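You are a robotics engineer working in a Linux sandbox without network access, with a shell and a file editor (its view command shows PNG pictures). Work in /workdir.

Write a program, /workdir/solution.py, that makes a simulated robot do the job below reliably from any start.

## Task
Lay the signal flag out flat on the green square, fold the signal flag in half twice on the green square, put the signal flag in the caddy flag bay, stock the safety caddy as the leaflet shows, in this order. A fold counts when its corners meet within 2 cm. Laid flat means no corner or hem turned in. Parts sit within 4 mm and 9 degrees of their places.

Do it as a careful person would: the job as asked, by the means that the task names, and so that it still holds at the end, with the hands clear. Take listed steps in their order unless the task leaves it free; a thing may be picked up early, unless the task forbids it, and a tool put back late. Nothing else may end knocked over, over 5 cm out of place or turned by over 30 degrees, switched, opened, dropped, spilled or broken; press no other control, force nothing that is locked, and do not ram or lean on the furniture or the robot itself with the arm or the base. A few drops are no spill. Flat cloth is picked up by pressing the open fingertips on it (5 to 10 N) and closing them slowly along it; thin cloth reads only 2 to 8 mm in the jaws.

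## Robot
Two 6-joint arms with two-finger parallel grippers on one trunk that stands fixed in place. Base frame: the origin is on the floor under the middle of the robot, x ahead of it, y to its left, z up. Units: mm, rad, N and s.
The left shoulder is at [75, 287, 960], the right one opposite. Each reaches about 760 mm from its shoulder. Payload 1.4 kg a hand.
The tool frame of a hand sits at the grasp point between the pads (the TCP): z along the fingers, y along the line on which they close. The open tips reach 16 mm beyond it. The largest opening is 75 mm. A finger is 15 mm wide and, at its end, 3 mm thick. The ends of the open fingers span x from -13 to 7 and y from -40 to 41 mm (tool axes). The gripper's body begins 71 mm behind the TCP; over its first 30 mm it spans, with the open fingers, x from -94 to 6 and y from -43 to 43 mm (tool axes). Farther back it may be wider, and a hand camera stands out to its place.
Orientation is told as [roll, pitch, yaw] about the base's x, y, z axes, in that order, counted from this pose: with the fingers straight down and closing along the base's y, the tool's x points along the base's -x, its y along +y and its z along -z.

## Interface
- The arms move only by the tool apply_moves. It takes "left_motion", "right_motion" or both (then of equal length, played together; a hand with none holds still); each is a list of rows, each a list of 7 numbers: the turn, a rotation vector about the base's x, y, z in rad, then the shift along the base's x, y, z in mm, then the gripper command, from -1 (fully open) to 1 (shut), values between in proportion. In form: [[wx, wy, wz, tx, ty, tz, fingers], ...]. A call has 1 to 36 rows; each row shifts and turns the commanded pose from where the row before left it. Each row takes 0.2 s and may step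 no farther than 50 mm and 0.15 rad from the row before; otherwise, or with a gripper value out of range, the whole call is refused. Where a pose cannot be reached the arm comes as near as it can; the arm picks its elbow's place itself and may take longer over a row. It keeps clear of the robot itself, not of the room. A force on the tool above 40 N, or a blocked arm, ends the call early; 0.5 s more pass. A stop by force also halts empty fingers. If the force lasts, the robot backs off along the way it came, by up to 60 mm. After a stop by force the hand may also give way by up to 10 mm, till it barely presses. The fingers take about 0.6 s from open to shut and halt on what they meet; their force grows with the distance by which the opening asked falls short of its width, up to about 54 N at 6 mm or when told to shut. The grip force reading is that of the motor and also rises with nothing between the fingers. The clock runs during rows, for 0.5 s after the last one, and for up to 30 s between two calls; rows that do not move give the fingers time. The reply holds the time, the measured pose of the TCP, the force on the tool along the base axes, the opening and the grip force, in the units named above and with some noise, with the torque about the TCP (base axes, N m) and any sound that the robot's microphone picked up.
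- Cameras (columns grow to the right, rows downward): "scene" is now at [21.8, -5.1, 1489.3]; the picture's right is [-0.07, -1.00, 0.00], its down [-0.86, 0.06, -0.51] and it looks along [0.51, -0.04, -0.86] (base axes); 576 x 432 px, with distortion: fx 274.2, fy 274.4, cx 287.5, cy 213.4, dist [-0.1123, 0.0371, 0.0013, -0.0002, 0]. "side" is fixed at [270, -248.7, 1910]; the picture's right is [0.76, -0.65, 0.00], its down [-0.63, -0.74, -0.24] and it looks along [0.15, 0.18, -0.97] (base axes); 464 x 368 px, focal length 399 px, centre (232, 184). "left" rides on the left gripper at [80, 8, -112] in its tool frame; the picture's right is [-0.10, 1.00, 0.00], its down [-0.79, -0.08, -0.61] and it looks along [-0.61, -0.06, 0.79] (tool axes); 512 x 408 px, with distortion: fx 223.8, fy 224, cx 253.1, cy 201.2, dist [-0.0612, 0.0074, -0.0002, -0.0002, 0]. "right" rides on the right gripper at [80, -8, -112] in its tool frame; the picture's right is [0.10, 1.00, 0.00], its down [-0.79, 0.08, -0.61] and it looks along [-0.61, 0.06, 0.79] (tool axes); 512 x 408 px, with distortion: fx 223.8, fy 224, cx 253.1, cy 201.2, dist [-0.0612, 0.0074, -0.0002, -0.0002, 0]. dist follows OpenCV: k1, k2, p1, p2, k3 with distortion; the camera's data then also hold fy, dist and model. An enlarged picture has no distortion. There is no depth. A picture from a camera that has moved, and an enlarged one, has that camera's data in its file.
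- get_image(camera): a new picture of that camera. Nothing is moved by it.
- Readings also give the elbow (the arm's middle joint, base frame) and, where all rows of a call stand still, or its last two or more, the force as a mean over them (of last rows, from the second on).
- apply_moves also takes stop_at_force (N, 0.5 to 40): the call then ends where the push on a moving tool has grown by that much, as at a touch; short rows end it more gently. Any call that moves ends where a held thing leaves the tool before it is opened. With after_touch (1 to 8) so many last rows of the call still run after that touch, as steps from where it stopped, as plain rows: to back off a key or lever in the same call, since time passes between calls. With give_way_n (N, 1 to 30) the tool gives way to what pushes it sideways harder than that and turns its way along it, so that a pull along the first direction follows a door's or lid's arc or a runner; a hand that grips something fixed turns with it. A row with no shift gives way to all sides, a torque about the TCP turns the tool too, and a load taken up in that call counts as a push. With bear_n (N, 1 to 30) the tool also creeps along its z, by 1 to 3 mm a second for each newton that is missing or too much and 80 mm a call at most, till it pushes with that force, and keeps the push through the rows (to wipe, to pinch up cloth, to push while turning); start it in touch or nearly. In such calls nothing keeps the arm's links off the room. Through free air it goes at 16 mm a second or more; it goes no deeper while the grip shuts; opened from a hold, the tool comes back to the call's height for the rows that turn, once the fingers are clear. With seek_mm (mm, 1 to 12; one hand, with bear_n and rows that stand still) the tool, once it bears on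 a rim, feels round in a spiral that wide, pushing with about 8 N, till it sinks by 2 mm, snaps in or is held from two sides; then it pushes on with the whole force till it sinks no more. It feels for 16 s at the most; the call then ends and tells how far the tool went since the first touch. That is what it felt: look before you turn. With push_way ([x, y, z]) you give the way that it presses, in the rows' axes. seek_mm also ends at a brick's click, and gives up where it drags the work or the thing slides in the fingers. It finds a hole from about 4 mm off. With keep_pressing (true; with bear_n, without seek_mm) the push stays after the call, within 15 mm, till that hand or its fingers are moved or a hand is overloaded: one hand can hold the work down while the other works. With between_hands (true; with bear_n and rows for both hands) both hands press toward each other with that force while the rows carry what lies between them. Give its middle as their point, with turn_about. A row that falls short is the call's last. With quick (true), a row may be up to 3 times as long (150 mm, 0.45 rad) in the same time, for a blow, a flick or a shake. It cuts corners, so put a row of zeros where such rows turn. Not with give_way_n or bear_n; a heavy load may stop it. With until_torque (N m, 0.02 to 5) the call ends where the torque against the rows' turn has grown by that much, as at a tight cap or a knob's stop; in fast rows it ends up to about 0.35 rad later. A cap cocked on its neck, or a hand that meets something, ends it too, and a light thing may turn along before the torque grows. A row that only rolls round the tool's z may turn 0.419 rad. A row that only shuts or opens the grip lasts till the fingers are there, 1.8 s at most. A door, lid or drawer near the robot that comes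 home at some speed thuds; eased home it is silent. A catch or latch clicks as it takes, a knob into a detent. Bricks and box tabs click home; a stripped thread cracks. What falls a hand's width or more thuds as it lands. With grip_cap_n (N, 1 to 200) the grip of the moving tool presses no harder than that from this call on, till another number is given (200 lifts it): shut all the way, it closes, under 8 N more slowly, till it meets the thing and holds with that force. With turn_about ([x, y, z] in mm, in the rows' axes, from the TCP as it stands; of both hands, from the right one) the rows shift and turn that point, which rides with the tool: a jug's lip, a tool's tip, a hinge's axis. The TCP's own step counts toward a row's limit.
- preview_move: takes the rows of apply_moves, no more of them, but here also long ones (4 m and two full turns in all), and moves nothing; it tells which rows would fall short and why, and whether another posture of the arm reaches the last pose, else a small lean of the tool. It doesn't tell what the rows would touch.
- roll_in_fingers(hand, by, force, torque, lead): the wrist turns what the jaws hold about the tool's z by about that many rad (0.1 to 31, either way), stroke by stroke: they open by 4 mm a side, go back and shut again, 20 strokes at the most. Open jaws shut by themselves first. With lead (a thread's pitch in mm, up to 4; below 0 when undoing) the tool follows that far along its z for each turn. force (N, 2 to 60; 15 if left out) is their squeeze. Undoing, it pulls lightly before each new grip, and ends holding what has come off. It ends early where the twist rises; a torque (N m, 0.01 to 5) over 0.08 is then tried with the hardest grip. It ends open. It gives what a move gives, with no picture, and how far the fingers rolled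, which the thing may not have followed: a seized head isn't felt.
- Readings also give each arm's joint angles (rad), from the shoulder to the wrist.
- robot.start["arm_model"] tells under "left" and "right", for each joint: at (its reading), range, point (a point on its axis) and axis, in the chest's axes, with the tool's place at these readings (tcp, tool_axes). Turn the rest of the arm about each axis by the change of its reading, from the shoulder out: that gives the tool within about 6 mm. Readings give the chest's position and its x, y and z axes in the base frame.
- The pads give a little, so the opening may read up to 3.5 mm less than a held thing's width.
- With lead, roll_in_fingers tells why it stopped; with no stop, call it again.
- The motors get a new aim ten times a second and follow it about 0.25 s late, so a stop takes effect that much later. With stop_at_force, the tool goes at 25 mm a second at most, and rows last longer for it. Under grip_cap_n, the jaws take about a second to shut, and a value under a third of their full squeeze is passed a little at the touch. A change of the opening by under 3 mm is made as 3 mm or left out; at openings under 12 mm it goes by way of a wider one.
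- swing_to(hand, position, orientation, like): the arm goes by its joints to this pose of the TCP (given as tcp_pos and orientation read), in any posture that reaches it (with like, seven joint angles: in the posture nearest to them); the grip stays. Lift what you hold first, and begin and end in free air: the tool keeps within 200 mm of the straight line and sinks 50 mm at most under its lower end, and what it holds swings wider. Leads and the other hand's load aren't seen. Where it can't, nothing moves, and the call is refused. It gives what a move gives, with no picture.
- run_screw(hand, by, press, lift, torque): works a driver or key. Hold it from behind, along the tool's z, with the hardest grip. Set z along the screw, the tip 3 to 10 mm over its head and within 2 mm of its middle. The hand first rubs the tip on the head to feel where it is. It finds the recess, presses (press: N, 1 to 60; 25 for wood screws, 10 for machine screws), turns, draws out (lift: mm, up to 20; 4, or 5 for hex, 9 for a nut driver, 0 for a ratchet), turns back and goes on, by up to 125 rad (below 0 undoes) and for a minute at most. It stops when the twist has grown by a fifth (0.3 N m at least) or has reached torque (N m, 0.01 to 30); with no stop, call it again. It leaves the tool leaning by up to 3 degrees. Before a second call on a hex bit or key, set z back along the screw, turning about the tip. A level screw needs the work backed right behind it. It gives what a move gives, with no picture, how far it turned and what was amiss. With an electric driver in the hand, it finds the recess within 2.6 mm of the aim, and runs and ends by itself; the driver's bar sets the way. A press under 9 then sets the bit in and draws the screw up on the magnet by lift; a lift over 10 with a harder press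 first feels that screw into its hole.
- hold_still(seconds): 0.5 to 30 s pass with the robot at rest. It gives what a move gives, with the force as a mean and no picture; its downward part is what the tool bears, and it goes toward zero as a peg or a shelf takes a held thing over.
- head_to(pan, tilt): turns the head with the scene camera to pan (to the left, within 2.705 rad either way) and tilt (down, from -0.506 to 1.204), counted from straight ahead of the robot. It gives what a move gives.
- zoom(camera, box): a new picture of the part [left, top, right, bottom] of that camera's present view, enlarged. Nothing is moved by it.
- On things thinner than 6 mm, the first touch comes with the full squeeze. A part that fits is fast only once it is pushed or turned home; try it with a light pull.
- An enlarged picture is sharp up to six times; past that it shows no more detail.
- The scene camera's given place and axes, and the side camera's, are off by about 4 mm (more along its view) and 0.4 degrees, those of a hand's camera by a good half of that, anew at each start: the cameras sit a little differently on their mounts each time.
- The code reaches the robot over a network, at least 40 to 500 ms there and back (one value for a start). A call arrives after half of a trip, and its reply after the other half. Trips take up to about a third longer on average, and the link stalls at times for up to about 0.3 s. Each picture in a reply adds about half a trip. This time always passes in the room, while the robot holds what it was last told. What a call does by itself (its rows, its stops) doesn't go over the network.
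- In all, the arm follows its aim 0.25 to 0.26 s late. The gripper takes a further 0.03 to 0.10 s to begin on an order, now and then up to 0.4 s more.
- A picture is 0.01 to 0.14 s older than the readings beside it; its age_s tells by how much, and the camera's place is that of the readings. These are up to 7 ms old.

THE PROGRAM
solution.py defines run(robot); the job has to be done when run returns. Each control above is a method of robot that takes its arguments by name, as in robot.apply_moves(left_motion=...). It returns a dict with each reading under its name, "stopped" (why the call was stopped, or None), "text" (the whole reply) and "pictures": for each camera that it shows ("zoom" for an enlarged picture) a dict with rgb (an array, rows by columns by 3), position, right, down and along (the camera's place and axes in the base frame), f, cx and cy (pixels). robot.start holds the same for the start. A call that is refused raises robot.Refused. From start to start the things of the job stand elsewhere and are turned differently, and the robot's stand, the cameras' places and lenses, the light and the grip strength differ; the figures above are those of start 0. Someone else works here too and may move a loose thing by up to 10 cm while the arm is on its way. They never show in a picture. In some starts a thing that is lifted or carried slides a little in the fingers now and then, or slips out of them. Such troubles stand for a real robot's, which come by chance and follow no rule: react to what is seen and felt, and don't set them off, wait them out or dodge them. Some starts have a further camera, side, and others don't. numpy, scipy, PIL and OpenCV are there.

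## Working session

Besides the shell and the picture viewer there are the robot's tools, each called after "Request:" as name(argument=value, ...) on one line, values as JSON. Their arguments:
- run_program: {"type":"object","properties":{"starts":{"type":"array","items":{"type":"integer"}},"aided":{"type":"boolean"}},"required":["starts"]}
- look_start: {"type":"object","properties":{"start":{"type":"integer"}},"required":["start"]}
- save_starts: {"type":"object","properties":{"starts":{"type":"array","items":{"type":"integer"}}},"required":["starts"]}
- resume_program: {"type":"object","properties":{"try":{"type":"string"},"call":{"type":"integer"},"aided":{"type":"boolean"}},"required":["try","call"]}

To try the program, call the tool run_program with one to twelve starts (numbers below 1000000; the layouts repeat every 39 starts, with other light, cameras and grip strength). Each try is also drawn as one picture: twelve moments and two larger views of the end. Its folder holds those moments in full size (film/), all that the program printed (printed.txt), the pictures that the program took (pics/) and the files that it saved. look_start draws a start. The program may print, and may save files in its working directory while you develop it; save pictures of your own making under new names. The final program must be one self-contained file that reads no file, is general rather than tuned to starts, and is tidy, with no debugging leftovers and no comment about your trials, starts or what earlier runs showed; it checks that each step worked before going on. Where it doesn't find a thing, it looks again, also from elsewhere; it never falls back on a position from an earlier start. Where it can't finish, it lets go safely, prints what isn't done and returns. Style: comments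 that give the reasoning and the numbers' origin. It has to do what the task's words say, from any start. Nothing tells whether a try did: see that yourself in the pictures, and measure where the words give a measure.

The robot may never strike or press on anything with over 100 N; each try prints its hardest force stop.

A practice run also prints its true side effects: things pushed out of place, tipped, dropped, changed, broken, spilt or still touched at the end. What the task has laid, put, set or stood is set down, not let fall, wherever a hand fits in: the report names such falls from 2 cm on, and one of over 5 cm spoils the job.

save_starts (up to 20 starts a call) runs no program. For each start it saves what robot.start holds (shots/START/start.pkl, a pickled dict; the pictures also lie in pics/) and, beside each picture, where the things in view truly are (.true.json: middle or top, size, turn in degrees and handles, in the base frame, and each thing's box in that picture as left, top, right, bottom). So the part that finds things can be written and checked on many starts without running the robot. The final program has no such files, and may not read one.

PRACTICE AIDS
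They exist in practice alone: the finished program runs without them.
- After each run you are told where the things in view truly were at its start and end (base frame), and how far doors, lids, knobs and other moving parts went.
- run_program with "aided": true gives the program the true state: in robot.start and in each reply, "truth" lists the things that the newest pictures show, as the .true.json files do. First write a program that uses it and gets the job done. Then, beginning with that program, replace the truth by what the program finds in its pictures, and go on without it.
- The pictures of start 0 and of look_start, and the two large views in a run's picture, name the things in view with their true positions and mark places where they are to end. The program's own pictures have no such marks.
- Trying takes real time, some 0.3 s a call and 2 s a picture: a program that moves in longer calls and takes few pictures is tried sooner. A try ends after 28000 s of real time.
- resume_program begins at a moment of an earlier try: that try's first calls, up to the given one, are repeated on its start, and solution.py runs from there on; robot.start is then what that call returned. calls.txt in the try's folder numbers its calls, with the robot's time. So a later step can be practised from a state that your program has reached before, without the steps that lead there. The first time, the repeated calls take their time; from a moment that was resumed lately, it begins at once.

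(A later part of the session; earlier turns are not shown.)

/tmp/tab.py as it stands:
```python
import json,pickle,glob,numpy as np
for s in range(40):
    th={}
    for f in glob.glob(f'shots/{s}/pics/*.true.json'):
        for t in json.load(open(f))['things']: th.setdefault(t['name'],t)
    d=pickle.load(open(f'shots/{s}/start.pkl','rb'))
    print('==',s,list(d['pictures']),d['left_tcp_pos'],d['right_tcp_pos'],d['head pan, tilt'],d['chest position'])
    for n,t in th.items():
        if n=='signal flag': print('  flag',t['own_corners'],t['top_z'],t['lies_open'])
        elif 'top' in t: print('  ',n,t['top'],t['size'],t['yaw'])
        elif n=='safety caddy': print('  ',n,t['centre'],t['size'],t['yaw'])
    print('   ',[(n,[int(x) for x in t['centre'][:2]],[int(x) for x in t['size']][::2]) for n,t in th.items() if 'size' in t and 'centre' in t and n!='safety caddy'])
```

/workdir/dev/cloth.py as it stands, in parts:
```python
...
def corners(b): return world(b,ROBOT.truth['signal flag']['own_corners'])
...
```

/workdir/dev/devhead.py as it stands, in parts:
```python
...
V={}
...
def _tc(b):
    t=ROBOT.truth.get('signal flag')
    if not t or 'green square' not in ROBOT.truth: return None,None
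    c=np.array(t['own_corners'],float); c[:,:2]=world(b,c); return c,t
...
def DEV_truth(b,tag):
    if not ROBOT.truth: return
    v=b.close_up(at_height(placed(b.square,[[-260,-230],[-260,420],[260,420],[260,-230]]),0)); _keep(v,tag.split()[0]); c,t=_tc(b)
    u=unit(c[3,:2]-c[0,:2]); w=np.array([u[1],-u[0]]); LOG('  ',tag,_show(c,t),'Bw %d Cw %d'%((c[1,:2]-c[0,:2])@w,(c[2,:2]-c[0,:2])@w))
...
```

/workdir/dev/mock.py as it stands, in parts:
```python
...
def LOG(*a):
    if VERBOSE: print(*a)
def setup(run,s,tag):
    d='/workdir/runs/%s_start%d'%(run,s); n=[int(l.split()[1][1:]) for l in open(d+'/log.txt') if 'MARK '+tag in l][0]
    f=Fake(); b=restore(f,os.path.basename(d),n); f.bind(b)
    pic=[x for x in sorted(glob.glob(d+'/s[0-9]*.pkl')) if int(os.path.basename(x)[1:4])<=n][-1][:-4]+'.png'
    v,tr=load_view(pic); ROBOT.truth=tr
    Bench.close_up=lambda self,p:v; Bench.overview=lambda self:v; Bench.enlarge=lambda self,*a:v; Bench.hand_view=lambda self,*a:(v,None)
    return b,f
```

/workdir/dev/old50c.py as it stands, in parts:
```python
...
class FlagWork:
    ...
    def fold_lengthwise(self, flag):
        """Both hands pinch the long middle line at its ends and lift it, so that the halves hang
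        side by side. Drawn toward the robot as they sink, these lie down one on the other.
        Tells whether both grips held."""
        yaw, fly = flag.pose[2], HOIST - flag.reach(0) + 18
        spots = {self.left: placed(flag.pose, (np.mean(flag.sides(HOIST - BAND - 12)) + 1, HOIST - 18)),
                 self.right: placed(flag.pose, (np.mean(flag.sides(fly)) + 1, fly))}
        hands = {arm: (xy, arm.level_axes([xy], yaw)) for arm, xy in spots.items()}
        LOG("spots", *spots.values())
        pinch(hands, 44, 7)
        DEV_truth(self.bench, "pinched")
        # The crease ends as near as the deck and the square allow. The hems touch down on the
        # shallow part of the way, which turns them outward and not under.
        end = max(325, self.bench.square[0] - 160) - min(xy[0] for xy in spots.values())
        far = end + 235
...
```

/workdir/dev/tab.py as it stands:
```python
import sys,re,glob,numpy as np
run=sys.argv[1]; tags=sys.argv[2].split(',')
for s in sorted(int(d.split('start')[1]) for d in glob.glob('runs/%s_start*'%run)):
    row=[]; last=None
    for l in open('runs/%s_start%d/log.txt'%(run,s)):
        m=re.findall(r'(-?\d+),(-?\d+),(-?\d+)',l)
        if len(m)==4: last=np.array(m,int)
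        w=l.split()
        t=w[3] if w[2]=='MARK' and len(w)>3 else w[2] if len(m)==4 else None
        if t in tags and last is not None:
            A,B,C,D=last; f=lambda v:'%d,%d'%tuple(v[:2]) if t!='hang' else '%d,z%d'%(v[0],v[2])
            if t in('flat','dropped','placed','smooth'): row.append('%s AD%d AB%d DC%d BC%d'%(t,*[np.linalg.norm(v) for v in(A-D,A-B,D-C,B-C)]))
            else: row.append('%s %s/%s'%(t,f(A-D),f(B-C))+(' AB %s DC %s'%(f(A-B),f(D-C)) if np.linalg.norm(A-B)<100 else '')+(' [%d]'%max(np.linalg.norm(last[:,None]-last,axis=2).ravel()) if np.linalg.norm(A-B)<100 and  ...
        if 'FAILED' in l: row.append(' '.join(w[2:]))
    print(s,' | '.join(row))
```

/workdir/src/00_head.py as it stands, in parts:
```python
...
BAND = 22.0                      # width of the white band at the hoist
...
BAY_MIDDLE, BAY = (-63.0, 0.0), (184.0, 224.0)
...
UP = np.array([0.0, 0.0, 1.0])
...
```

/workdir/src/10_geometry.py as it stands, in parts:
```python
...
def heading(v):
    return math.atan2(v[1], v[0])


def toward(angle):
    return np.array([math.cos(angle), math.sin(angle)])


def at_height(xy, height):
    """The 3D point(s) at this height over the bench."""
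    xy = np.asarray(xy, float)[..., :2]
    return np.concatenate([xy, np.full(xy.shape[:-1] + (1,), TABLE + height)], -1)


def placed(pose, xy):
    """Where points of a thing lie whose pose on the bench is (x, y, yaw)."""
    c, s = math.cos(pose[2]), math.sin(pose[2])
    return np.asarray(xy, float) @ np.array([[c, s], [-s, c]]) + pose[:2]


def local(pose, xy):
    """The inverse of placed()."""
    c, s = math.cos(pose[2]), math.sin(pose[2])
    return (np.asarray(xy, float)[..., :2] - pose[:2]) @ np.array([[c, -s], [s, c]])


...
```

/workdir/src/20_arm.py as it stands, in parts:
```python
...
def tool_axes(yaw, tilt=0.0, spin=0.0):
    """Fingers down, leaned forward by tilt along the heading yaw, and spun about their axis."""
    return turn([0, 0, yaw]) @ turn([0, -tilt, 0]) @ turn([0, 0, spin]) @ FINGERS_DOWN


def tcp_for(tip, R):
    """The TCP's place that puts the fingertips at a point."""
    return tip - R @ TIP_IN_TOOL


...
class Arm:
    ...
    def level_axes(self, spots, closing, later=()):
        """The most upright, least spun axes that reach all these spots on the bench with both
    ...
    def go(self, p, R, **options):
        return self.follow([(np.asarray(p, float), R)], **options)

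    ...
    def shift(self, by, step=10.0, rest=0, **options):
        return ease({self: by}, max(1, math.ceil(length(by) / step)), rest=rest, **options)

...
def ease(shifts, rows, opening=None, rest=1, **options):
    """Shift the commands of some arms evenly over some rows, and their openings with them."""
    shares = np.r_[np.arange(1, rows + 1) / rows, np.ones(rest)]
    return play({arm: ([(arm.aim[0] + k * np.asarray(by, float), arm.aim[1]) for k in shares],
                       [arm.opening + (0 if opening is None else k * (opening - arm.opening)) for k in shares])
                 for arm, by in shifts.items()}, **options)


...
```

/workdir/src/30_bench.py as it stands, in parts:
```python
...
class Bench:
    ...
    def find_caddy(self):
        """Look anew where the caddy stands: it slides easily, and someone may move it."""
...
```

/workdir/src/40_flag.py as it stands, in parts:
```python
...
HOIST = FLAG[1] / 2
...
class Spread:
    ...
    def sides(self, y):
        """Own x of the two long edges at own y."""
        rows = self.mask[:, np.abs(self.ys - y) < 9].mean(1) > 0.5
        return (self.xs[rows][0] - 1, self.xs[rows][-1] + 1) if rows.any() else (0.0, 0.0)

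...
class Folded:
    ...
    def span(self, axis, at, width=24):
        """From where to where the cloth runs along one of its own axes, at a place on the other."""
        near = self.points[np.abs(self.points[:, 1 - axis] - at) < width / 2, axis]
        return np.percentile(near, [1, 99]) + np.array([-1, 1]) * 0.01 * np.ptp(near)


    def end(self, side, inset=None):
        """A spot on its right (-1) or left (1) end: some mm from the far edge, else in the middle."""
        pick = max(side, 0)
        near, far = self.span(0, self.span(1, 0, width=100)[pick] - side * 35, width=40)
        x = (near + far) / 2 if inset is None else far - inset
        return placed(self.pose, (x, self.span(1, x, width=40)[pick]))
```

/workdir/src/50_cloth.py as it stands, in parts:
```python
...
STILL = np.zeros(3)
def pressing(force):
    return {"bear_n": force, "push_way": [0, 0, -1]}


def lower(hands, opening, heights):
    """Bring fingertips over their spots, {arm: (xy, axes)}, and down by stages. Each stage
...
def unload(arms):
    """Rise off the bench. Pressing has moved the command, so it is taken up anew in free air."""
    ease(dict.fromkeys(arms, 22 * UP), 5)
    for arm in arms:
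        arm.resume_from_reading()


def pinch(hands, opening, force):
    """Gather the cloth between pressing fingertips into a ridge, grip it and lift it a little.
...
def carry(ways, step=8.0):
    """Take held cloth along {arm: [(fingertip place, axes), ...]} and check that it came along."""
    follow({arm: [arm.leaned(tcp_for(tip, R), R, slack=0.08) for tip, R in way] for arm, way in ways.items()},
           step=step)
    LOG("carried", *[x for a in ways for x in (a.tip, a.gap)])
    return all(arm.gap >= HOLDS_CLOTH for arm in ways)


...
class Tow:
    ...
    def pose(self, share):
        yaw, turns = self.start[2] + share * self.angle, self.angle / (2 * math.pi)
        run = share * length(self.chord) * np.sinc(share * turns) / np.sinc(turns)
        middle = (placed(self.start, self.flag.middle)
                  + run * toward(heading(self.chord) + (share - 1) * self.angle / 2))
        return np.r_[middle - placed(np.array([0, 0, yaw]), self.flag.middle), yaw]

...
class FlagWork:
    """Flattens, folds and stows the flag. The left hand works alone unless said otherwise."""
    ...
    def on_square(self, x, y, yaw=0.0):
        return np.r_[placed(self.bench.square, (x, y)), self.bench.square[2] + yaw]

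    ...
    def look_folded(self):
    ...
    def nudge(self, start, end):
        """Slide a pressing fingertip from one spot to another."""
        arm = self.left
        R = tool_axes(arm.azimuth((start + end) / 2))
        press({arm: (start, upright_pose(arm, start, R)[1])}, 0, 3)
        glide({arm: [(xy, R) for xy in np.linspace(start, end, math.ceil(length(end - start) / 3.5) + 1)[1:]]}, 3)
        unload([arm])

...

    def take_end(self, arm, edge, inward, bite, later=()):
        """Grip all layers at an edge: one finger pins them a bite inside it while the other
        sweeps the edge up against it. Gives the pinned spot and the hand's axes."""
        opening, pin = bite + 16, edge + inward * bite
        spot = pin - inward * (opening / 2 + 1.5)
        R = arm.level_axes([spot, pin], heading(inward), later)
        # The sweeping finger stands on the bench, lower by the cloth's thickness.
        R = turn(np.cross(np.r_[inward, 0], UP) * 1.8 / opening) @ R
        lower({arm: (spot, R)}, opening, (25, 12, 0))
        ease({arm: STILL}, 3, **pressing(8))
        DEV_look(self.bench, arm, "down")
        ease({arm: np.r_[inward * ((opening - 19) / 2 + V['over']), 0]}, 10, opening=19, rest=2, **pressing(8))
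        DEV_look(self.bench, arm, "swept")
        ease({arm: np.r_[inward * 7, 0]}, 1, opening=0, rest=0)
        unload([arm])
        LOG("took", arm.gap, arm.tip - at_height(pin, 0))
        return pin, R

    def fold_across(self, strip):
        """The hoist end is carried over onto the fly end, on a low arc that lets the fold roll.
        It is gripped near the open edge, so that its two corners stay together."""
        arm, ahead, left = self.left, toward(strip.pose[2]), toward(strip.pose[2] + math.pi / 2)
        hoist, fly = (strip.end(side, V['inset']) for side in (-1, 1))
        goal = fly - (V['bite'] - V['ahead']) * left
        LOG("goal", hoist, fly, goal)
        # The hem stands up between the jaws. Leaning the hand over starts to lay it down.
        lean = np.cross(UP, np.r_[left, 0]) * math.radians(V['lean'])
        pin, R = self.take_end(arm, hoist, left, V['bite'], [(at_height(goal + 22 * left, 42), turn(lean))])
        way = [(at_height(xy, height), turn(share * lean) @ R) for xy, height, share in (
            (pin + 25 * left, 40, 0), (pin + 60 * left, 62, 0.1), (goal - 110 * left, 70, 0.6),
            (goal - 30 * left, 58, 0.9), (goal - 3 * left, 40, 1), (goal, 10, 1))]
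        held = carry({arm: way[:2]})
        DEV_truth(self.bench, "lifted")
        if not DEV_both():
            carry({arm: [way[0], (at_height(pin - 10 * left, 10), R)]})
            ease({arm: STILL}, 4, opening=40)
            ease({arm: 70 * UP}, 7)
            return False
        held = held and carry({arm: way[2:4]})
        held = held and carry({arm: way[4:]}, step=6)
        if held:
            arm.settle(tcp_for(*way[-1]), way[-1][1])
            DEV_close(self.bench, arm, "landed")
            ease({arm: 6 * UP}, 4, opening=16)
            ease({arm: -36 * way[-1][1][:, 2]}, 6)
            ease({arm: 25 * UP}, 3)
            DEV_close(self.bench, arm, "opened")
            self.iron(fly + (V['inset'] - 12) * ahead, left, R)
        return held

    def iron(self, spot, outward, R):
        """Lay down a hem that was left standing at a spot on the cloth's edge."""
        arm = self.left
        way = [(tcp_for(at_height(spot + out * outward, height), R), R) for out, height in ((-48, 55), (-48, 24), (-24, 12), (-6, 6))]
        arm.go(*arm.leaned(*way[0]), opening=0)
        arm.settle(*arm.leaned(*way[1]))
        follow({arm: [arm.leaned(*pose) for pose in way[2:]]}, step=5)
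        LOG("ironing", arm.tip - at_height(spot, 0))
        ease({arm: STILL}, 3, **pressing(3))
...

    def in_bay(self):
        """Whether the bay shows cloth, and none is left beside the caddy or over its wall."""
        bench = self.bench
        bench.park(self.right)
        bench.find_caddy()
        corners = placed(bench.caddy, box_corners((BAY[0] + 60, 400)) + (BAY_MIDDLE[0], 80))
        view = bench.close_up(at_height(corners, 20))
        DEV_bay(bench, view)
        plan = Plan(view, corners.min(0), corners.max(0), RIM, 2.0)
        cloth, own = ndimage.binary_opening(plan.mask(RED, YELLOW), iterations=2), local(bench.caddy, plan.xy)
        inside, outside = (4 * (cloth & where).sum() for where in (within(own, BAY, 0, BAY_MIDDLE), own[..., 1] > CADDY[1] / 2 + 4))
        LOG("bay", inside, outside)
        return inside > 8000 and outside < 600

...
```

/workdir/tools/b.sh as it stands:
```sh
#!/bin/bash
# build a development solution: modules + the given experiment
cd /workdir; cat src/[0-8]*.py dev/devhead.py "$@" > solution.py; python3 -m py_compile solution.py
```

View /workdir/v/m.png

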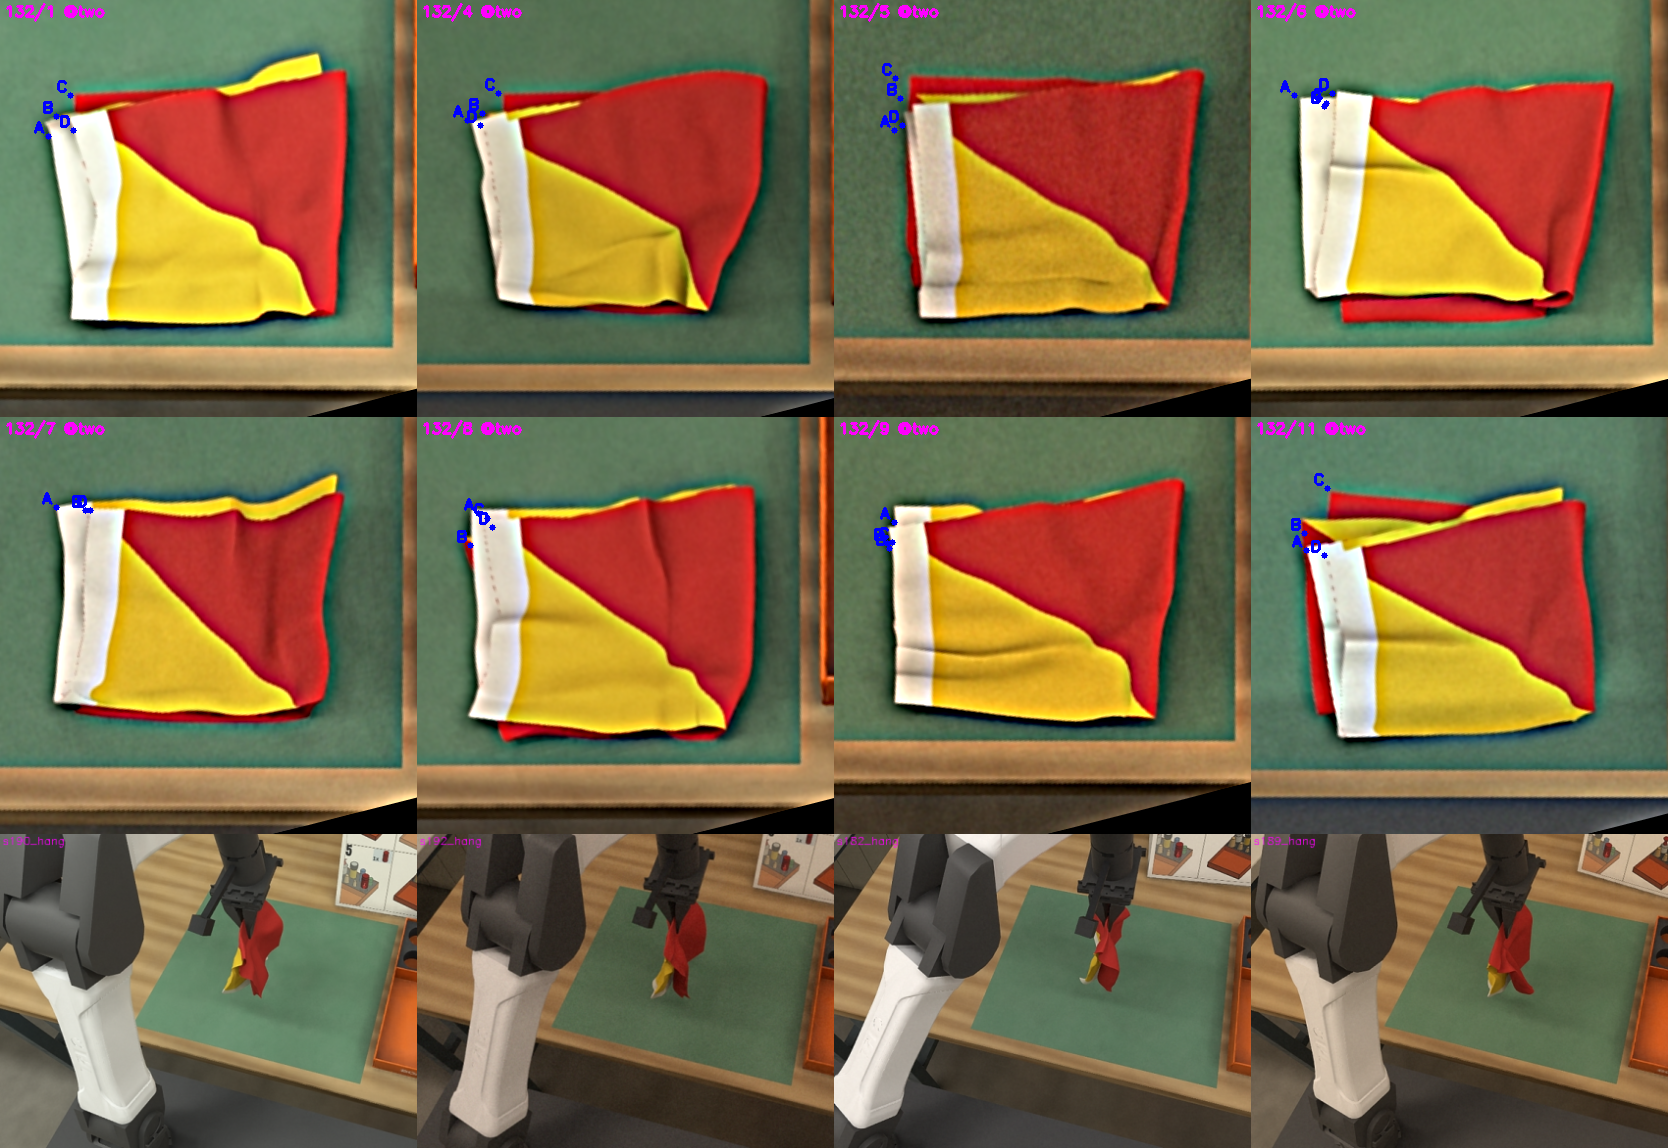

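```bash
cd /workdir && awk '/MARK one/{f=1} f' runs/132_start1/log.txt | head -16 | cut -c1-200; cat > dev/reg2.py <<'E'
import re,glob,sys,numpy as np,math
np.set_printoptions(precision=1,suppress=True,linewidth=200)
def C(l):
    m=re.findall(r'(-?\d+),(-?\d+),(-?\d+)',l); return np.array(m,float) if len(m)==4 else None
def A(l): return [np.array(x.split(),float) for x in re.findall(r'\[([-\d. ]*?)\]',l)]
rows=[]
for run in sys.argv[1:]:
  for d in sorted(glob.glob('runs/%s_start*'%run),key=lambda s:int(s.split('start')[1])):
    L=open(d+'/log.txt').read().split('\n'); r={}; on=False; downs=[]; car=[]
    for l in L:
        if 'FOLDED' in l and C(l) is not None: last=C(l); pose=A(l)[0]
        if 'MARK one' in l: on=True; r['one']=last; r['pose']=pose
        if on:
            for t in ('ridge','regrip','hang'):
                if '   '+t in l: r[t]=C(l)
            if ' spots' in l: r['spots']=A(l)
            if ' down' in l: downs.append(A(l)[0])
        if 'MARK two' in l: r['two']=last; r['pose2']=pose; break
    if 'two' not in r or 'spots' not in r: continue
    o,t=r['one'],r['two']
    if max(np.linalg.norm(o[0]-o[3]),np.linalg.norm(o[1]-o[2]))>32: continue
    s,m=r['spots'][:2]; yaw=math.atan2(*(m-s)[::-1]); u=np.array([math.cos(yaw),math.sin(yaw)]); v=np.array([-u[1],u[0]])
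    f=lambda c,i,j,w:(c[i,:2]-c[j,:2])@w
    pred=[f(o,0,1,u),f(o,3,2,u),((o[0,:2]+o[1,:2])-2*m)@v,((o[3,:2]+o[2,:2])-2*m)@v]
    got=[t[0,0]-t[1,0],t[3,0]-t[2,0],t[0,1]-t[1,1],t[3,1]-t[2,1]]
    ex=[]
    for k in ('ridge','regrip'):
        if r.get(k) is not None: dd=r[k]-o; ex+=[dd[:,0],dd[:,1]]
    print(d[5:].replace('_start','/'),'yaw %.1f'%math.degrees(yaw),'pred',np.array(pred),'got',np.array(got),'diff',np.array(got)-pred,*ex[:2],*ex[-2:])
    rows.append(pred+got)
R=np.array(rows); print('mean diff',(R[:,4:]-R[:,:4]).mean(0),'sd',(R[:,4:]-R[:,:4]).std(0),'sd got',R[:,4:].std(0),[np.polyfit(R[:,i],R[:,4+i],1) for i in range(4)])
E
python3 dev/reg2.py 132; python3 dev/reg2.py 122;  python3 dev/reg2.py 118 | tail -1; grep -h "press" runs/122_start*/log.txt | head -3 | cut -c1-200;  sed -n '/^def run/,$p' runs/122_start1/solution.py | head -12 | cut -c1-200
```

```text
 819 #169 MARK one
 819 #169 spots [334.73 263.76] [390.72 265.8 ]
 839 #174 down [ 0.62 -0.27 -0.55] [-0.32  0.1   7.56]
 926 #177 pinched 3.1
 931 #178 carried [335.68 263.16 773.03] 3.1
 943 #180    ridge 412,431,16 451,106,0 446,99,1 418,418,16 top 42 open 0.40 Bw 98 Cw 106
1049 #188    regrip 432,393,15 454,147,0 454,143,1 440,370,15 top 69 open 0.29 Bw 58 Cw 59
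1081 #189 carried [392.46 266.41 921.3 ] 2.4
1083 #190    hang 432,282,51 453,265,57 461,255,61 437,295,74 top 235 open 0.07 Bw 25 Cw 36
1105 #191 carried [343.6  462.43 934.94] 2.4
1180 #193 carried [339.61 124.97 764.44] 2.4
1229 #198 FOLDED [343. 155.   3.] [142. 169.] 382,247,17 394,242,1 407,234,0 386,232,15 top 24 open 0.22 {'AD': 16, 'BC': 15, 'AB': 21, 'DC': 26, 'AC': 33, 'BD': 19}
1229 #198 MARK two
1315 #208    nose 376,247,17 391,242,1 404,235,0 381,232,16 top 35 open 0.20 Bw -12 Cw -22
1394 #210 carried [ 381.94 -165.5   759.48] 2.4
1422 #215 BAY 416,-18,21 433,-27,5 436,-27,4 426,-37,22 top 30 open 0.20 {'AD': 21, 'BC': 3, 'AB': 25, 'DC': 23, 'AC': 28, 'BD': 21}
132/1 yaw 2.1 pred [-12.4  -4.6  -3.6 -22.5] got [-12. -21.   5.  -2.] diff [  0.4 -16.4   8.6  20.5] [-35. -22. -21. -31.] [-22.  26.  26. -23.] [-15. -19. -13.  -9.] [-60.  67.  70. -71.]
132/4 yaw 2.8 pred [ -4.8 -10.9  -4.4 -10.1] got [ -4. -19.   9.  11.] diff [ 0.8 -8.1 13.4 21.1] [-19. -24. -24. -23.] [-28.  23.  20. -27.] [-12. -11.  -7.  -9.] [-64.  67.  67. -67.]
132/5 yaw 0.9 pred [-22.5  -2.4  -0.8 -19. ] got [-19. -28.   4.  -4.] diff [  3.5 -25.6   4.8  15. ] [-31. -23. -28. -38.] [-18.  17.  13. -14.] [-12. -13.  -9. -18.] [-52.  57.  58. -54.]
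132/6 yaw 2.4 pred [-11.2  13.7   7.9 -26. ] got [ 7.  6. 18. -4.] diff [18.2 -7.7 10.1 22. ] [-30. -15. -17. -27.] [-24.  27.  29. -23.] [-2. -5. -1. -7.] [-60.  71.  73. -67.]
132/7 yaw 1.2 pred [ -8.4  -2.4   2.8 -11.8] got [ 2.  0. 17. -3.] diff [10.4  2.4 14.2  8.8] [-16. -13. -12. -16.] [-26.  30.  31. -28.] [ 6. -3.  3. 13.] [-59.  71.  75. -73.]
132/8 yaw 2.0 pred [ -0.2  -1.4  -3.3 -14.8] got [19. -5. -4. -3.] diff [19.2 -3.6 -0.7 11.8] [-32. -25. -26. -31.] [-23.  23.  20. -22.] [-13. -22. -14. -14.] [-67.  60.  63. -66.]
132/9 yaw -2.2 pred [ -0.3   1.5 -11.3 -19.5] got [16. -1. -3.  3.] diff [16.3 -2.5  8.3 22.5] [-33. -24. -25. -40.] [-13.  25.  22. -11.] [-24. -14. -10. -29.] [-49.  61.  61. -48.]
132/11 yaw 1.6 pred [ -2.7  14.5   8.6 -20.2] got [-10. -40.  -1.   2.] diff [ -7.3 -54.5  -9.6  22.2] [-37.  -6. -18. -37.] [-18.  20.  18. -17.] [-38.   7.   1. -38.] [-53.  61.  61. -54.]
mean diff [  7.7 -14.5   6.1  18. ] sd [ 9.1 17.2  7.4  5. ] sd got [12.7 15.   8.   4.8] [array([1.3, 9.9]), array([ -0. , -13.5]), array([0.6, 5.9]), array([0.5, 8.4])]
122/0 yaw 4.0 pred [-9.9 -6.5 12.2 -6.5] got [-21. -30.  43.  33.] diff [-11.1 -23.5  30.8  39.5] [-27. -21. -20. -22.] [-25.  23.  26. -28.] [-27. -18. -12. -23.] [-21.  34.  40. -24.]
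122/1 yaw 4.4 pred [  0.6 -16.   -6.1  -6.1] got [ 13. -17. -11.  -3.] diff [12.4 -1.  -4.9  3.1] [-12. -23. -24. -12.] [-23.  18.  17. -25.] [ -4. -18. -20.  -3.] [-32.  23.  22. -35.]
122/2 yaw 2.5 pred [  3.4 -12.6 -11.4 -12.4] got [  3. -33.  -6.  -4.] diff [ -0.4 -20.4   5.4   8.4] [-25. -22. -18. -22.] [-20.  18.  18. -26.] [-8. -9.  3. -9.] [-54.  53.  59. -65.]
122/3 yaw 5.8 pred [ -4.   -5.4  -4.1 -29.4] got [  8.  -3.  -3. -25.] diff [12.   2.4  1.1  4.4] [-34. -29. -29. -31.] [-17.  10.  11. -18.] [-14. -22. -15.  -7.] [-55.  52.  56. -59.]
122/4 yaw -2.5 pred [ -0.3 -22.8 -20.9  -7.1] got [ 20. -14. -14.   6.] diff [20.3  8.8  6.9 13.1] [-22. -30. -28. -25.] [-12.  20.  22. -17.] [-16. -26. -25. -21.] [-13.  22.  23. -16.]
122/5 yaw 1.9 pred [-19.   -5.4  -1.2 -23.5] got [ 11.   6. -22. -39.] diff [ 30.   11.4 -20.8 -15.5] [-24. -20. -22. -24.] [-26.  22.  21. -22.] [-17. -20. -22. -18.] [-32.  22.  21. -37.]
122/6 yaw 3.1 pred [-23.9  -8.   12.9  -6.4] got [ 4. -6. 11.  9.] diff [27.9  2.  -1.9 15.4] [-29. -25. -23. -25.] [-23.  17.  20. -26.] [-14. -24. -18.  -9.] [-59.  53.  59. -66.]
122/7 yaw 2.2 pred [ -4.5 -10.2  -4.4   1.1] got [  7. -11.  -6.   6.] diff [11.5 -0.8 -1.6  4.9] [-26. -16. -14. -25.] [-24.  21.  22. -26.] [-2. -3.  6.  0.] [-67.  64.  65. -69.]
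122/9 yaw 0.8 pred [-25.2 -12.2  -3.2 -14.2] got [ 25. -12.   3. -12.] diff [50.2  0.2  6.2  2.2] [ -4. -33. -33. -23.] [-17.  10.  11. -19.] [ -4. -32. -25. -18.] [-27.  11.  19. -32.]
mean diff [17.  -2.3  2.4  8.4] sd [16.9 11.2 12.8 13.8] sd got [12.2 11.6 17.8 19.6] [array([-0.1,  6.5]), array([ 0.7, -6.1]), array([1.3, 3.2]), array([ 1.7, 16.6])]
mean diff [11.  -5.6  4.5 10.1] sd [20.4 13.2 15.8 10.6] sd got [18.2 16.5 16.5 15.4] [array([ 0.1, 11.7]), array([ 1.7, -0.8]), array([0.6, 0.3]), array([ 1.4, 16.1])]
  68 #57 VARIANT {'wide': 0, 'stretch': 0, 'gather': 56, 'press': 0, 'bias': 5, 'bite': 32, 'depth': 16, 'side': 0}
  64 #57 VARIANT {'wide': 0, 'stretch': 4, 'gather': 44, 'press': 0, 'bias': 5, 'bite': 32, 'depth': 16, 'side': 1}
  70 #57 VARIANT {'wide': 20, 'stretch': 4, 'gather': 56, 'press': 1, 'bias': 5, 'bite': 32, 'depth': 16, 'side': 1}
def run(robot):
    n=start_number(robot); b=start_up(robot); LOG('start',n); mark(b,'ready')
    V.update(wide=(0,20)[n//6],stretch=(0,4,11)[n%3],gather=(56,44)[n%2],press=n//2%2,bias=5,bite=32,depth=(16,24)[n//4%2],side=(n+n//2)%2)
    LOG('VARIANT',V)
    cloth_all(b)
```

```bash
cd /workdir && python3 dev/tab.py 122 two,squared | cut -c1-170; grep -n "def square_up" -A32 dev/old50.py | cut -d- -f2-; grep -n "def stow" -A32 dev/old50.py | cut -d- -f2- | head -34; ls dev/e12*.py dev/e13*.py | tr '\n' ' '
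```

```text
0 two -4,17/-13,7 AB -21,43 DC -30,33 [60] | squared -1,6/-15,6 AB -16,30 DC -30,30 [47]
1 two 15,-2/-15,6 AB 13,-11 DC -17,-3 [17] | squared 13,3/-11,-4 AB 13,1 DC -11,-6 [13]
2 two 22,8/-14,10 AB 3,-6 DC -33,-4 [33] | squared 18,10/-13,5 AB 7,-4 DC -24,-9 [26]
3 two -1,25/-12,3 AB 8,-3 DC -3,-25 [29] | squared -6,25/-9,-6 AB 9,3 DC 6,-28 [28]
4 two 28,-10/-6,10 AB 20,-14 DC -14,6 [29] | squared 23,-6/-8,4 AB 21,-10 DC -10,0 [23]
5 two -12,23/-17,6 AB 11,-22 DC 6,-39 [50] | squared -14,20/-15,5 AB 15,-10 DC 14,-25 [41]
6 two -15,16/-25,14 AB 4,11 DC -6,9 [33] | squared -24,8/-13,2 AB -2,8 DC 9,2 [25]
7 two 23,-6/5,6 AB 7,-6 DC -11,6 [24] | squared 24,9/2,-1 AB 11,-2 DC -11,-12 [27]
8 two -3,-6/-22,-2 AB 6,0 DC -13,4 [22] | squared 0,-8/-18,-8 AB 7,0 DC -11,0 [19]
9 two 5,13/-32,-2 AB 25,3 DC -12,-12 [32] | squared 2,15/-22,-6 AB 22,4 DC -2,-17 [26]
10 two 34,6/-130,-103 | squared 23,2/-129,-105
11 two -23,32/-10,-3 AB -5,10 DC 8,-25 [39] | squared -18,26/-6,-7 AB 0,1 DC 12,-32 [34]
364:    def square_up(self, packet):
        """Push in what sticks out at the loose corners, first at the far edge, then at the end."""
        depth = V['depth']; V['narrow'] = V['side']
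        left = packet.span(1, packet.size[0] / 2 - 25, width=40)[1]
        far = packet.span(0, left - 28, width=40)[1]
        self.nudge(*placed(packet.pose, [(far + 14, left - 30), (far - depth, left - 30)]))
        DEV_truth(self.bench, "xpush")
        self.nudge(*placed(packet.pose, [(far - depth - 12, left + 14), (far - depth - 12, left - depth)]))

    def stow(self, packet):
        """The right hand takes all four layers at the last fold: one finger pins them while the
        other sweeps the fold up against it. The packet then trails over the wall into the bay."""
        arm, opening, bite = self.right, 56, DEV_bite()
        x = packet.span(0, 0, width=100).mean()
        left = toward(packet.pose[2] + math.pi / 2)
        pin = placed(packet.pose, (x, packet.span(1, x)[0] + bite))
        spot = pin - left * (opening / 2 + 1.5)
        R = arm.level_axes([spot, pin], heading(left))
        lower({arm: (spot, R)}, opening, (25, 12, 0))
        ease({arm: STILL}, 3, **pressing(6))
        ease({arm: np.r_[left * (opening - 19) / 2, 0]}, 10, opening=19, rest=2, **pressing(6))
        ease({arm: np.r_[left * 7, 0]}, 1, opening=0, rest=0)
        unload([arm])
        DEV_truth(self.bench, "nose")
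        # Along the bay's middle line, from its left wall: y and height.
        way = [(150, 58), (112, 62), (40, 55), (-30, 40), (-76, 20)]
        caddy, upright = self.bench.caddy, tool_axes(self.bench.caddy[2])
        held = carry({arm: [(at_height(pin - 10 * left, 45), R)]
                      + [(at_height(placed(caddy, (BAY_MIDDLE[0], y)), height), upright) for y, height in way]})
        ease({arm: STILL}, 4, opening=22)
        ease({arm: 70 * UP}, 7)
        return held

373:    def stow(self, packet):
        """The right hand takes all four layers at the last fold: one finger pins them while the
        other sweeps the fold up against it. The packet then trails over the wall into the bay."""
        arm, opening, bite = self.right, 56, DEV_bite()
        x = packet.span(0, 0, width=100).mean()
        left = toward(packet.pose[2] + math.pi / 2)
        pin = placed(packet.pose, (x, packet.span(1, x)[0] + bite))
        spot = pin - left * (opening / 2 + 1.5)
        R = arm.level_axes([spot, pin], heading(left))
        lower({arm: (spot, R)}, opening, (25, 12, 0))
        ease({arm: STILL}, 3, **pressing(6))
        ease({arm: np.r_[left * (opening - 19) / 2, 0]}, 10, opening=19, rest=2, **pressing(6))
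        ease({arm: np.r_[left * 7, 0]}, 1, opening=0, rest=0)
        unload([arm])
        DEV_truth(self.bench, "nose")
        # Along the bay's middle line, from its left wall: y and height.
        way = [(150, 58), (112, 62), (40, 55), (-30, 40), (-76, 20)]
        caddy, upright = self.bench.caddy, tool_axes(self.bench.caddy[2])
        held = carry({arm: [(at_height(pin - 10 * left, 45), R)]
                      + [(at_height(placed(caddy, (BAY_MIDDLE[0], y)), height), upright) for y, height in way]})
        ease({arm: STILL}, 4, opening=22)
        ease({arm: 70 * UP}, 7)
        return held


dev/e12.py dev/e125.py dev/e126.py dev/e127.py dev/e128.py dev/e129.py dev/e13.py dev/e130.py dev/e131.py dev/e132.py dev/e134.py dev/e135.py dev/e136.py 
```

```bash
cd /workdir && cp src/50_cloth.py dev/old50d.py && cp dev/old50c.py src/50_cloth.py && python3 - <<'E'
p='src/50_cloth.py'; s=open(p).read()
def rep(a,b):
    global s
    assert s.count(a)==1,a
    s=s.replace(a,b)
rep('''        spots = {self.left: placed(flag.pose, (np.mean(flag.sides(HOIST - BAND - 12)) + 1, HOIST - 18)),
                 self.right: placed(flag.pose, (np.mean(flag.sides(fly)) + 1, fly))}''',
'''        # The second fold moves the upper fly corner outward by about 15 mm. Pinching the fly a
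        # little beyond its middle leaves that corner short by half as much beforehand.
        spots = {self.left: placed(flag.pose, (np.mean(flag.sides(HOIST - BAND - 12)), HOIST - 18)),
                 self.right: placed(flag.pose, (np.mean(flag.sides(fly)) + V['fly'], fly))}''')
i=s.index('    def take_end'); j=s.index('    def in_bay(')
s=s[:i]+'''    def fold_across(self, strip):
        """The strip is lifted by its middle and laid down doubled, as in the first fold.
        Tells whether the grip held."""
        arm, (hoist, fly) = self.left, strip.corners()
        # The fold runs square to the line between the corners that are to meet. The hoist half
        # goes round the outside of it, which takes 12 mm more cloth.
        line = np.r_[(hoist + fly) / 2, heading(hoist - fly) - math.pi / 2 + V['skew']]
        spot = local(strip.pose, placed(line, (-70, 0)))
        near, far = strip.span(0, spot[1], width=60) - local(strip.pose, line[:2])[0]
        start, middle = placed(line, [(near + 15, V['bias']), ((near + far) / 2 + V['far'], V['bias'])])
        R = tool_axes(line[2])
        LOG("spots", start, middle, hoist, fly)
        # Only beside the crease does a pinch raise both layers. The ridge runs right across and
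        # stays standing, so it can be taken again in its middle, from where the strip hangs square.
        pinch({arm: (start, R)}, 72, 6)
        carry({arm: [(at_height(start, 32), R)]})
        ease({arm: STILL}, 6, opening=72)
        DEV_truth(self.bench, "ridge")
        arm.go(tcp_for(at_height(middle, 32), R), R, step=8)
        arm.shift(at_height(middle, 8) - arm.tip, step=6, rest=1)
        ease({arm: at_height(middle, -2) - arm.tip}, 3)
        ease({arm: STILL}, 3, **pressing(5))
        LOG("redown", arm.tip - at_height(middle, 0))
        ease({arm: STILL}, 10, opening=19, rest=1, **pressing(5))
        ease({arm: STILL}, 1, opening=0, rest=0)
        unload([arm])
        # A long shallow drag draws the under half out straight. It ends where the right hand
        # can reach the fold, with room for a finger between fold and caddy.
        x, square = max(-95, 300 - self.bench.square[0]), tool_axes(self.bench.square[2])
        way = [(at_height(self.on_square(x, y), height), square) for y, height in (
            (100, 190), (200, 190), (160, 160), (100, 140), (20, 115), (-60, 80), (-110, 50), (-140, 20))]
        held = carry({arm: [(at_height(middle, 180), R)]}, step=10)
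        DEV_truth(self.bench, "hang")
        held = held and carry({arm: way[:2]}, step=20) and carry({arm: way[2:]}, step=10)
        ease({arm: STILL}, 4, opening=30)
        ease({arm: np.array([0, -10, 70])}, 6)
        return held

    def square_up(self, packet):
        """Push in the layer that sticks out at the far edge, beside the loose corners."""
        corner = local(packet.pose, packet.corners()[0])
        self.nudge(*placed(packet.pose, [corner + (14, -V['side']), corner + (-V['depth'], -V['side'])]))

    def stow(self, packet):
        """The right hand takes all four layers at the last fold: one finger pins them while the
        other sweeps the fold up against it. The packet then trails over the wall into the bay."""
        arm, bench, opening = self.right, self.bench, 56
        bench.find_caddy()
        x, left = packet.span(0, 0, width=100).mean(), toward(packet.pose[2] + math.pi / 2)
        pin = placed(packet.pose, (x, packet.span(1, x)[0] + 32))
        spot = pin - left * (opening / 2 + 1.5)
        R = arm.level_axes([spot, pin], heading(left))
        lower({arm: (spot, R)}, opening, (25, 12, 0))
        ease({arm: STILL}, 3, **pressing(6))
        ease({arm: np.r_[left * (opening - 19) / 2, 0]}, 10, opening=19, rest=2, **pressing(6))
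        ease({arm: np.r_[left * 7, 0]}, 1, opening=0, rest=0)
        unload([arm])
        # Along the bay's middle line, from its left wall: y and height.
        way = [(at_height(placed(bench.caddy, (BAY_MIDDLE[0], y)), height), tool_axes(bench.caddy[2]))
               for y, height in ((150, 58), (112, 62), (40, 55), (-30, 40), (-76, 20))]
        if carry({arm: [(at_height(pin - 10 * left, 45), R)]}):
            carry({arm: way})
        ease({arm: STILL}, 4, opening=22)
        ease({arm: 70 * UP}, 7)

'''+s[j:]
open(p,'w').write(s)
p='src/40_flag.py'; s=open(p).read()
i=s.index('\n    def end(')
s=s[:i]+'''    def corners(self):
        """Its two far corners, the left one first."""
        found = []
        for side, pick in ((1, 1), (-1, 0)):
            y = self.span(1, 0, width=100)[pick]
            x = self.span(0, y - side * 28, width=36)[1]
            found.append(placed(self.pose, (x, self.span(1, x - 30, width=36)[pick])))
        return found
'''
open(p,'w').write(s)
E
cat > /tmp/m2.py <<'E'
exec(open('/workdir/dev/mock.py').read())
E=[]
for run,ss in (('135',(22,24,25,26,27,29,31,32,33)),('134',(1,2,3,4,5,6,7,8,10,11,12,16))):
  for s in ss:
    b,f=setup(run,s,'one'); w=FlagWork(b); st=w.look_folded(); h,fl=st.corners(); c,t=_tc(b)
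    E.append(np.r_[h-c[[0,3],:2].max(0),fl-(c[[1,2],0].max(),c[[1,2],1].min()),(h-fl)[0]-(c[0]+c[3]-c[1]-c[2])[0]/2,(h+fl)[1]/2-c[:,1].mean()])
E=np.array(E); print(E.round(0)); print(E.mean(0),E.std(0))
E
tools/b.sh dev/e136.py; python3 /tmp/m2.py | tail -22
for s in 22 27 29 31 32; do echo == $s; awk '/MARK stowed/{f=1} f' runs/135_start$s/log.txt | grep -v "survey.*err \[ *-\?[0-4]\.[0-9]* *-\?[0-6]\.[0-9]* .*tilt 0" | grep -v "caddy\|STOPPED stopped in row.*changed" | cut -c6-150 | case $s in 22) head -32;; 27) head -45;; 29) tail -14;; 31) grep -A22 "MARK medium";; 32) tail -12;; esac; done
```

```text
[[ 0. -3. -2.  0.  1. -2.]
 [-3. -1.  0.  0. -5. -1.]
 [ 2. -4. -0. -1.  2. -0.]
 [-0.  0.  1.  2. -1.  1.]
 [-1.  1.  2.  2. -2.  1.]
 [ 3. -3.  2. -1.  2. -1.]
 [ 3. -2.  0.  1. -0. -0.]
 [ 1.  1.  2.  1. -1.  0.]
 [-2. -1.  1. -0. -2. -0.]
 [-3. -2.  1. -1. -2. -1.]
 [-3. -4. -0.  2.  6. -1.]
 [ 1.  0.  3.  1. -4.  2.]
 [-2.  0.  1. -0. -5.  3.]
 [-0. -0.  1.  1. -2.  2.]
 [ 4. -2.  2. -1.  4. -0.]
 [-2. -0.  1.  1. -7.  0.]
 [-1.  0.  0. -0.  3.  1.]
 [ 0. -3.  2.  1. -1. -1.]
 [-1. -2.  1. -0. -3.  0.]
 [ 0. -5.  3. -2. -5. -3.]
 [ 5. -1.  1.  1.  5.  3.]]
[-0.02 -1.33  1.11  0.3  -0.87  0.17] [2.25 1.64 1.22 1.07 3.51 1.37]
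== 22
#219 MARK stowed
#226 survey shear pin tube 0.65
#226 survey shear pin tube 0.85 [ 440.01 -497.07  751.2 ] err [ 11.8 -10.7 -23.8] tilt 0 yaw 160/135
#226 plan flashlight 13.07 34 78 18 7.0 7.0 None
#229 confirm flashlight 0.68
#229 refine 206 286 [-0.1   0.11 -0.  ] [-1.53  0.35  1.94] [0.13 0.05 0.12]
#229 confirmed [-1.65 -3.25  0.  ] err [ 1.4 -3.6 -0. ] tilt 0 yaw 121/43
#229 plan flashlight 13.07 34 78 18 7.0 7.0 None
#235 at grip [ 0.16 -0.27 -0.63] [ 0.1   0.29 -0.62]
#236 gripped 39.6 [ 0.14 -0.06  2.73] [ 2.75 -0.61 -0.51]
#236 carry at 65
#240 held 333333333333335998432223333222222223347886322233222222
#240 refine 105 276 [ 0.57 -0.21 -0.  ] [-0.14 -0.09  0.01] [0.12 0.06 0.06]
#240 slide -2.0 -2.44
#240 hole 159 166 [ 1.02 -0.74 -0.    2.58] foot [-6.8   1.42 30.11] [ 1.34 -0.33] true [-6.2  1. ] z 29 tilt 1
#244 feed [-2.7  0.2 -8.6  1.1]
#247 sink 3.95 [ 0.1 -0.3  0.2]
#248 sink -0.11 [0.1 0.1 0.7]
#248 depth 30.11 attempt 0
#251 sits flashlight 0.7 0.32 true [-1.2  0. ] z -30 tilt 0
#251 SEATED flashlight
#251 MARK flashlight
#251 plan signal horn 12.26 34 68 18 7.0 6.6 None
#254 confirm signal horn 0.57
#254 refine 276 330 [-0.15  0.19  0.  ] [-10.71   7.19   8.56] [0.11 0.09 0.11]
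#254 confirmed [ 3.78 -9.63  0.  ] err [ 4.2 -7.6 -0. ] tilt 0 yaw -11/39
#254 plan signal horn 12.26 34 68 18 7.0 6.6 None
#260 at grip [-0.89 -0.43 -0.02] [ 0.45  0.12 -0.49]
#261 gripped 45.4 [-0.04  0.05  1.44] [-0.7   0.59 -0.71]
#261 carry at 145
#265 held 333333333333333345899643334322221112222222222233578876
#265 refine 131 276 [ 0.33 -1.78  0.  ] [-1.34  0.05  0.74] [0.26 0.04 0.14]
== 27
#241 MARK stowed
#248 survey large bung 0.66
#248 survey large bung 0.66
#253 plan flashlight 13.53 20 78 18 7.0 7.0 None
#256 confirm flashlight 0.72
#256 refine 198 286 [-0.31 -0.09 -0.  ] [-1.61  0.19  1.37] [0.11 0.04 0.14]
#256 confirmed [-0.88  1.2   0.  ] err [ 0.8 -0.4 -0. ] tilt 0 yaw 81/106
#256 plan flashlight 13.55 20 78 18 7.0 7.0 None
#262 at grip [-0.26 -0.9  -0.82] [ 0.04  0.72 -0.24]
#263 gripped 39.3 [-0.36  0.06  0.2 ] [ 1.56 -0.11 -1.72]
#263 carry at 125
#267 held 444444443345899986543222122222222222222333346788886433
#267 refine 96 278 [ 1.73  1.08 -0.  ] [ 0.83 -0.97 -0.2 ] [0.16 0.08 0.1 ]
#267 slide -4.0 -3.0
#267 hole 190 196 [ 1.02  2.38  0.   -0.32] foot [-4.24 -2.41 38.86] [ 2.05 -0.91] true [-4.2 -4. ] z 39 tilt 2
#271 feed [-4.   0.3 -1.5  2.8]
#272 feed [-2.5  0.2 -1.9 -0.7]
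#273 feed [ 0.3  0.3 -4.4  0.2]
#274 feed [ 0.   0.2 -6.1 -0.7]
#277 sink 4.56 [-0.4  0.6  0.2]
#278 sink -0.23 [-0.7 -0.5  0.7]
#278 depth 30.23 attempt 0
#281 sits flashlight 0.68 0.36 true [-1.2  0. ] z -30 tilt 0
#281 SEATED flashlight
#281 MARK flashlight
#281 plan signal horn 12.33 0 68 18 7.0 6.1 None
#284 confirm signal horn 0.77
#284 refine 219 258 [-0.57 -0.2  -0.  ] [-1.17  1.18  6.14] [0.05 0.04 0.16]
#284 confirmed [2.13 1.1  0.  ] err [ 0.7  0.9 -0. ] tilt 0 yaw 1/109
#284 plan signal horn 12.33 0 68 18 7.0 6.1 None
#290 at grip [ 0.07  0.52 -0.31] [0.89 0.26 0.24]
#291 gripped 45.9 [-0.14 -0.32  2.68] [-0.12  0.32 -0.21]
#291 carry at 145
#292 STOPPED stopped in row 10 (right hand): the held thing left the tool; the commanded pose is now the measured one
#292 AGAIN signal horn
#302 survey signal horn 0.45
#302 survey signal horn 0.83 [ 351.35 -505.22  763.2 ] err [-0.4 -1.8 -0.8] tilt 90 yaw 53/-35
#302 plan signal horn 5.39 126 60 11 -1.0 6.4 (array([ 200.  , -590.28,  763.2 ]), array([ 1.  ,  0.05, -0.  ]))
#305 confirm signal horn 0.63
#305 refine 227 317 [-0.2  -0.26  1.21] [-1.74  1.53  3.7 ] [0.12 0.08 0.17]
#305 confirmed [4.3  1.93 0.  ] err [ 2.8 -1.3 -0.4] tilt 90 yaw 53/-36
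#305 plan signal horn -0.25 126 60 11 -6.7 6.4 (array([ 200.  , -590.28,  763.2 ]), array([ 1.  ,  0.05, -0.  ]))
#311 at grip [-0.52 -0.48  0.73] [0.25 0.89 0.64]
#312 gripped 45.2 [-2.17  1.45  3.06] [ 0.3  -1.15  0.34]
#312 carry at 125
== 29
#329 survey shear pin tube 0.27
#334 survey shear pin tube 0.53
#334 survey shear pin tube 0.59
#339 survey shear pin tube 0.59
#339 survey shear pin tube 0.59
#342 survey shear pin tube 0.59
#342 survey shear pin tube 0.59
#345 survey shear pin tube 0.59
#345 survey shear pin tube 0.59
#348 survey shear pin tube 0.59
#348 survey shear pin tube 0.59
#351 survey shear pin tube 0.59
#351 survey shear pin tube 0.59
#351 FAILED the shear pin tube was not found
== 31
#413 MARK medium bung
#413 plan small bung 12.94 10 52 18 6.8 6.6 None
#416 confirm small bung 0.7
#416 refine 67 106 [ 0.06 -0.12  0.  ] [-1.11  0.33  3.19] [0.25 0.07 0.58]
#416 confirmed [3.18 0.66 0.  ] err [ 1.1  1.3 -0. ] tilt 0 yaw -106/-152
#416 plan small bung 12.97 10 52 18 6.9 6.6 None
#422 at grip [ 0.13 -0.07  0.06] [-0.87  0.34  0.67]
#423 gripped 14.1 [-0.78  0.04  0.48] [ 0.62 -0.48 -0.36]
#423 carry at 65
#427 held 445555554445799986655543333443333333333345555444445555
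#427 refine 45 106 [ 2.11 -1.14 -0.  ] [-1.88 -0.56  1.93] [0.35 0.08 0.43]
#427 slide -4.0 -3.39
#427 hole 65 76 [-0.63  0.1   0.    1.73] foot [ 2.52  1.02 37.04] [-2.19 -0.97] true [0.8 0.1] z 37 tilt 2
#431 feed [-3.5 -0.8  3.  -0.8]
#432 feed [-2.7  1.2  3.1 -1.2]
#433 feed [-4.  -1.3  0.3  1.6]
#434 feed [-2.7 -0.6 -0.5  0.4]
#435 feed [-1.7 -0.9 -1.3  1.3]
#436 feed [-1.2 -1.3 -1.8  4. ]
#437 feed [-0.7 -1.2 -1.7  1.3]
#438 feed [-0.2 -1.4 -2.1  5.3]
#439 feed [ 0.2 -1.4 -2.1  4.8]
#440 feed [ 0.7 -1.4 -2.3  3.9]
== 32
#350 feed [-4.8  0.8 -3.4  2.2]
#351 feed [-3.2  0.2 -4.2  0.8]
#352 feed [-2.4 -0.4 -4.5  2.5]
#353 feed [-1.9 -0.5 -5.1  3.8]
#354 feed [-0.1  0.1 -6.6 -1. ]
#357 sink 6.14 [-0.1  0.6  0.7]
#358 sink 1.66 [0.3 0.9 1.4]
#358 depth 28.34 attempt 0
#361 sits spare plug tube 0.89 0.62 true [-1.2  0.1] z -30 tilt 0
#361 SEATED spare plug tube
#361 MARK spare plug tube
#361 FAILED the hand finds no room to take the large bung
```

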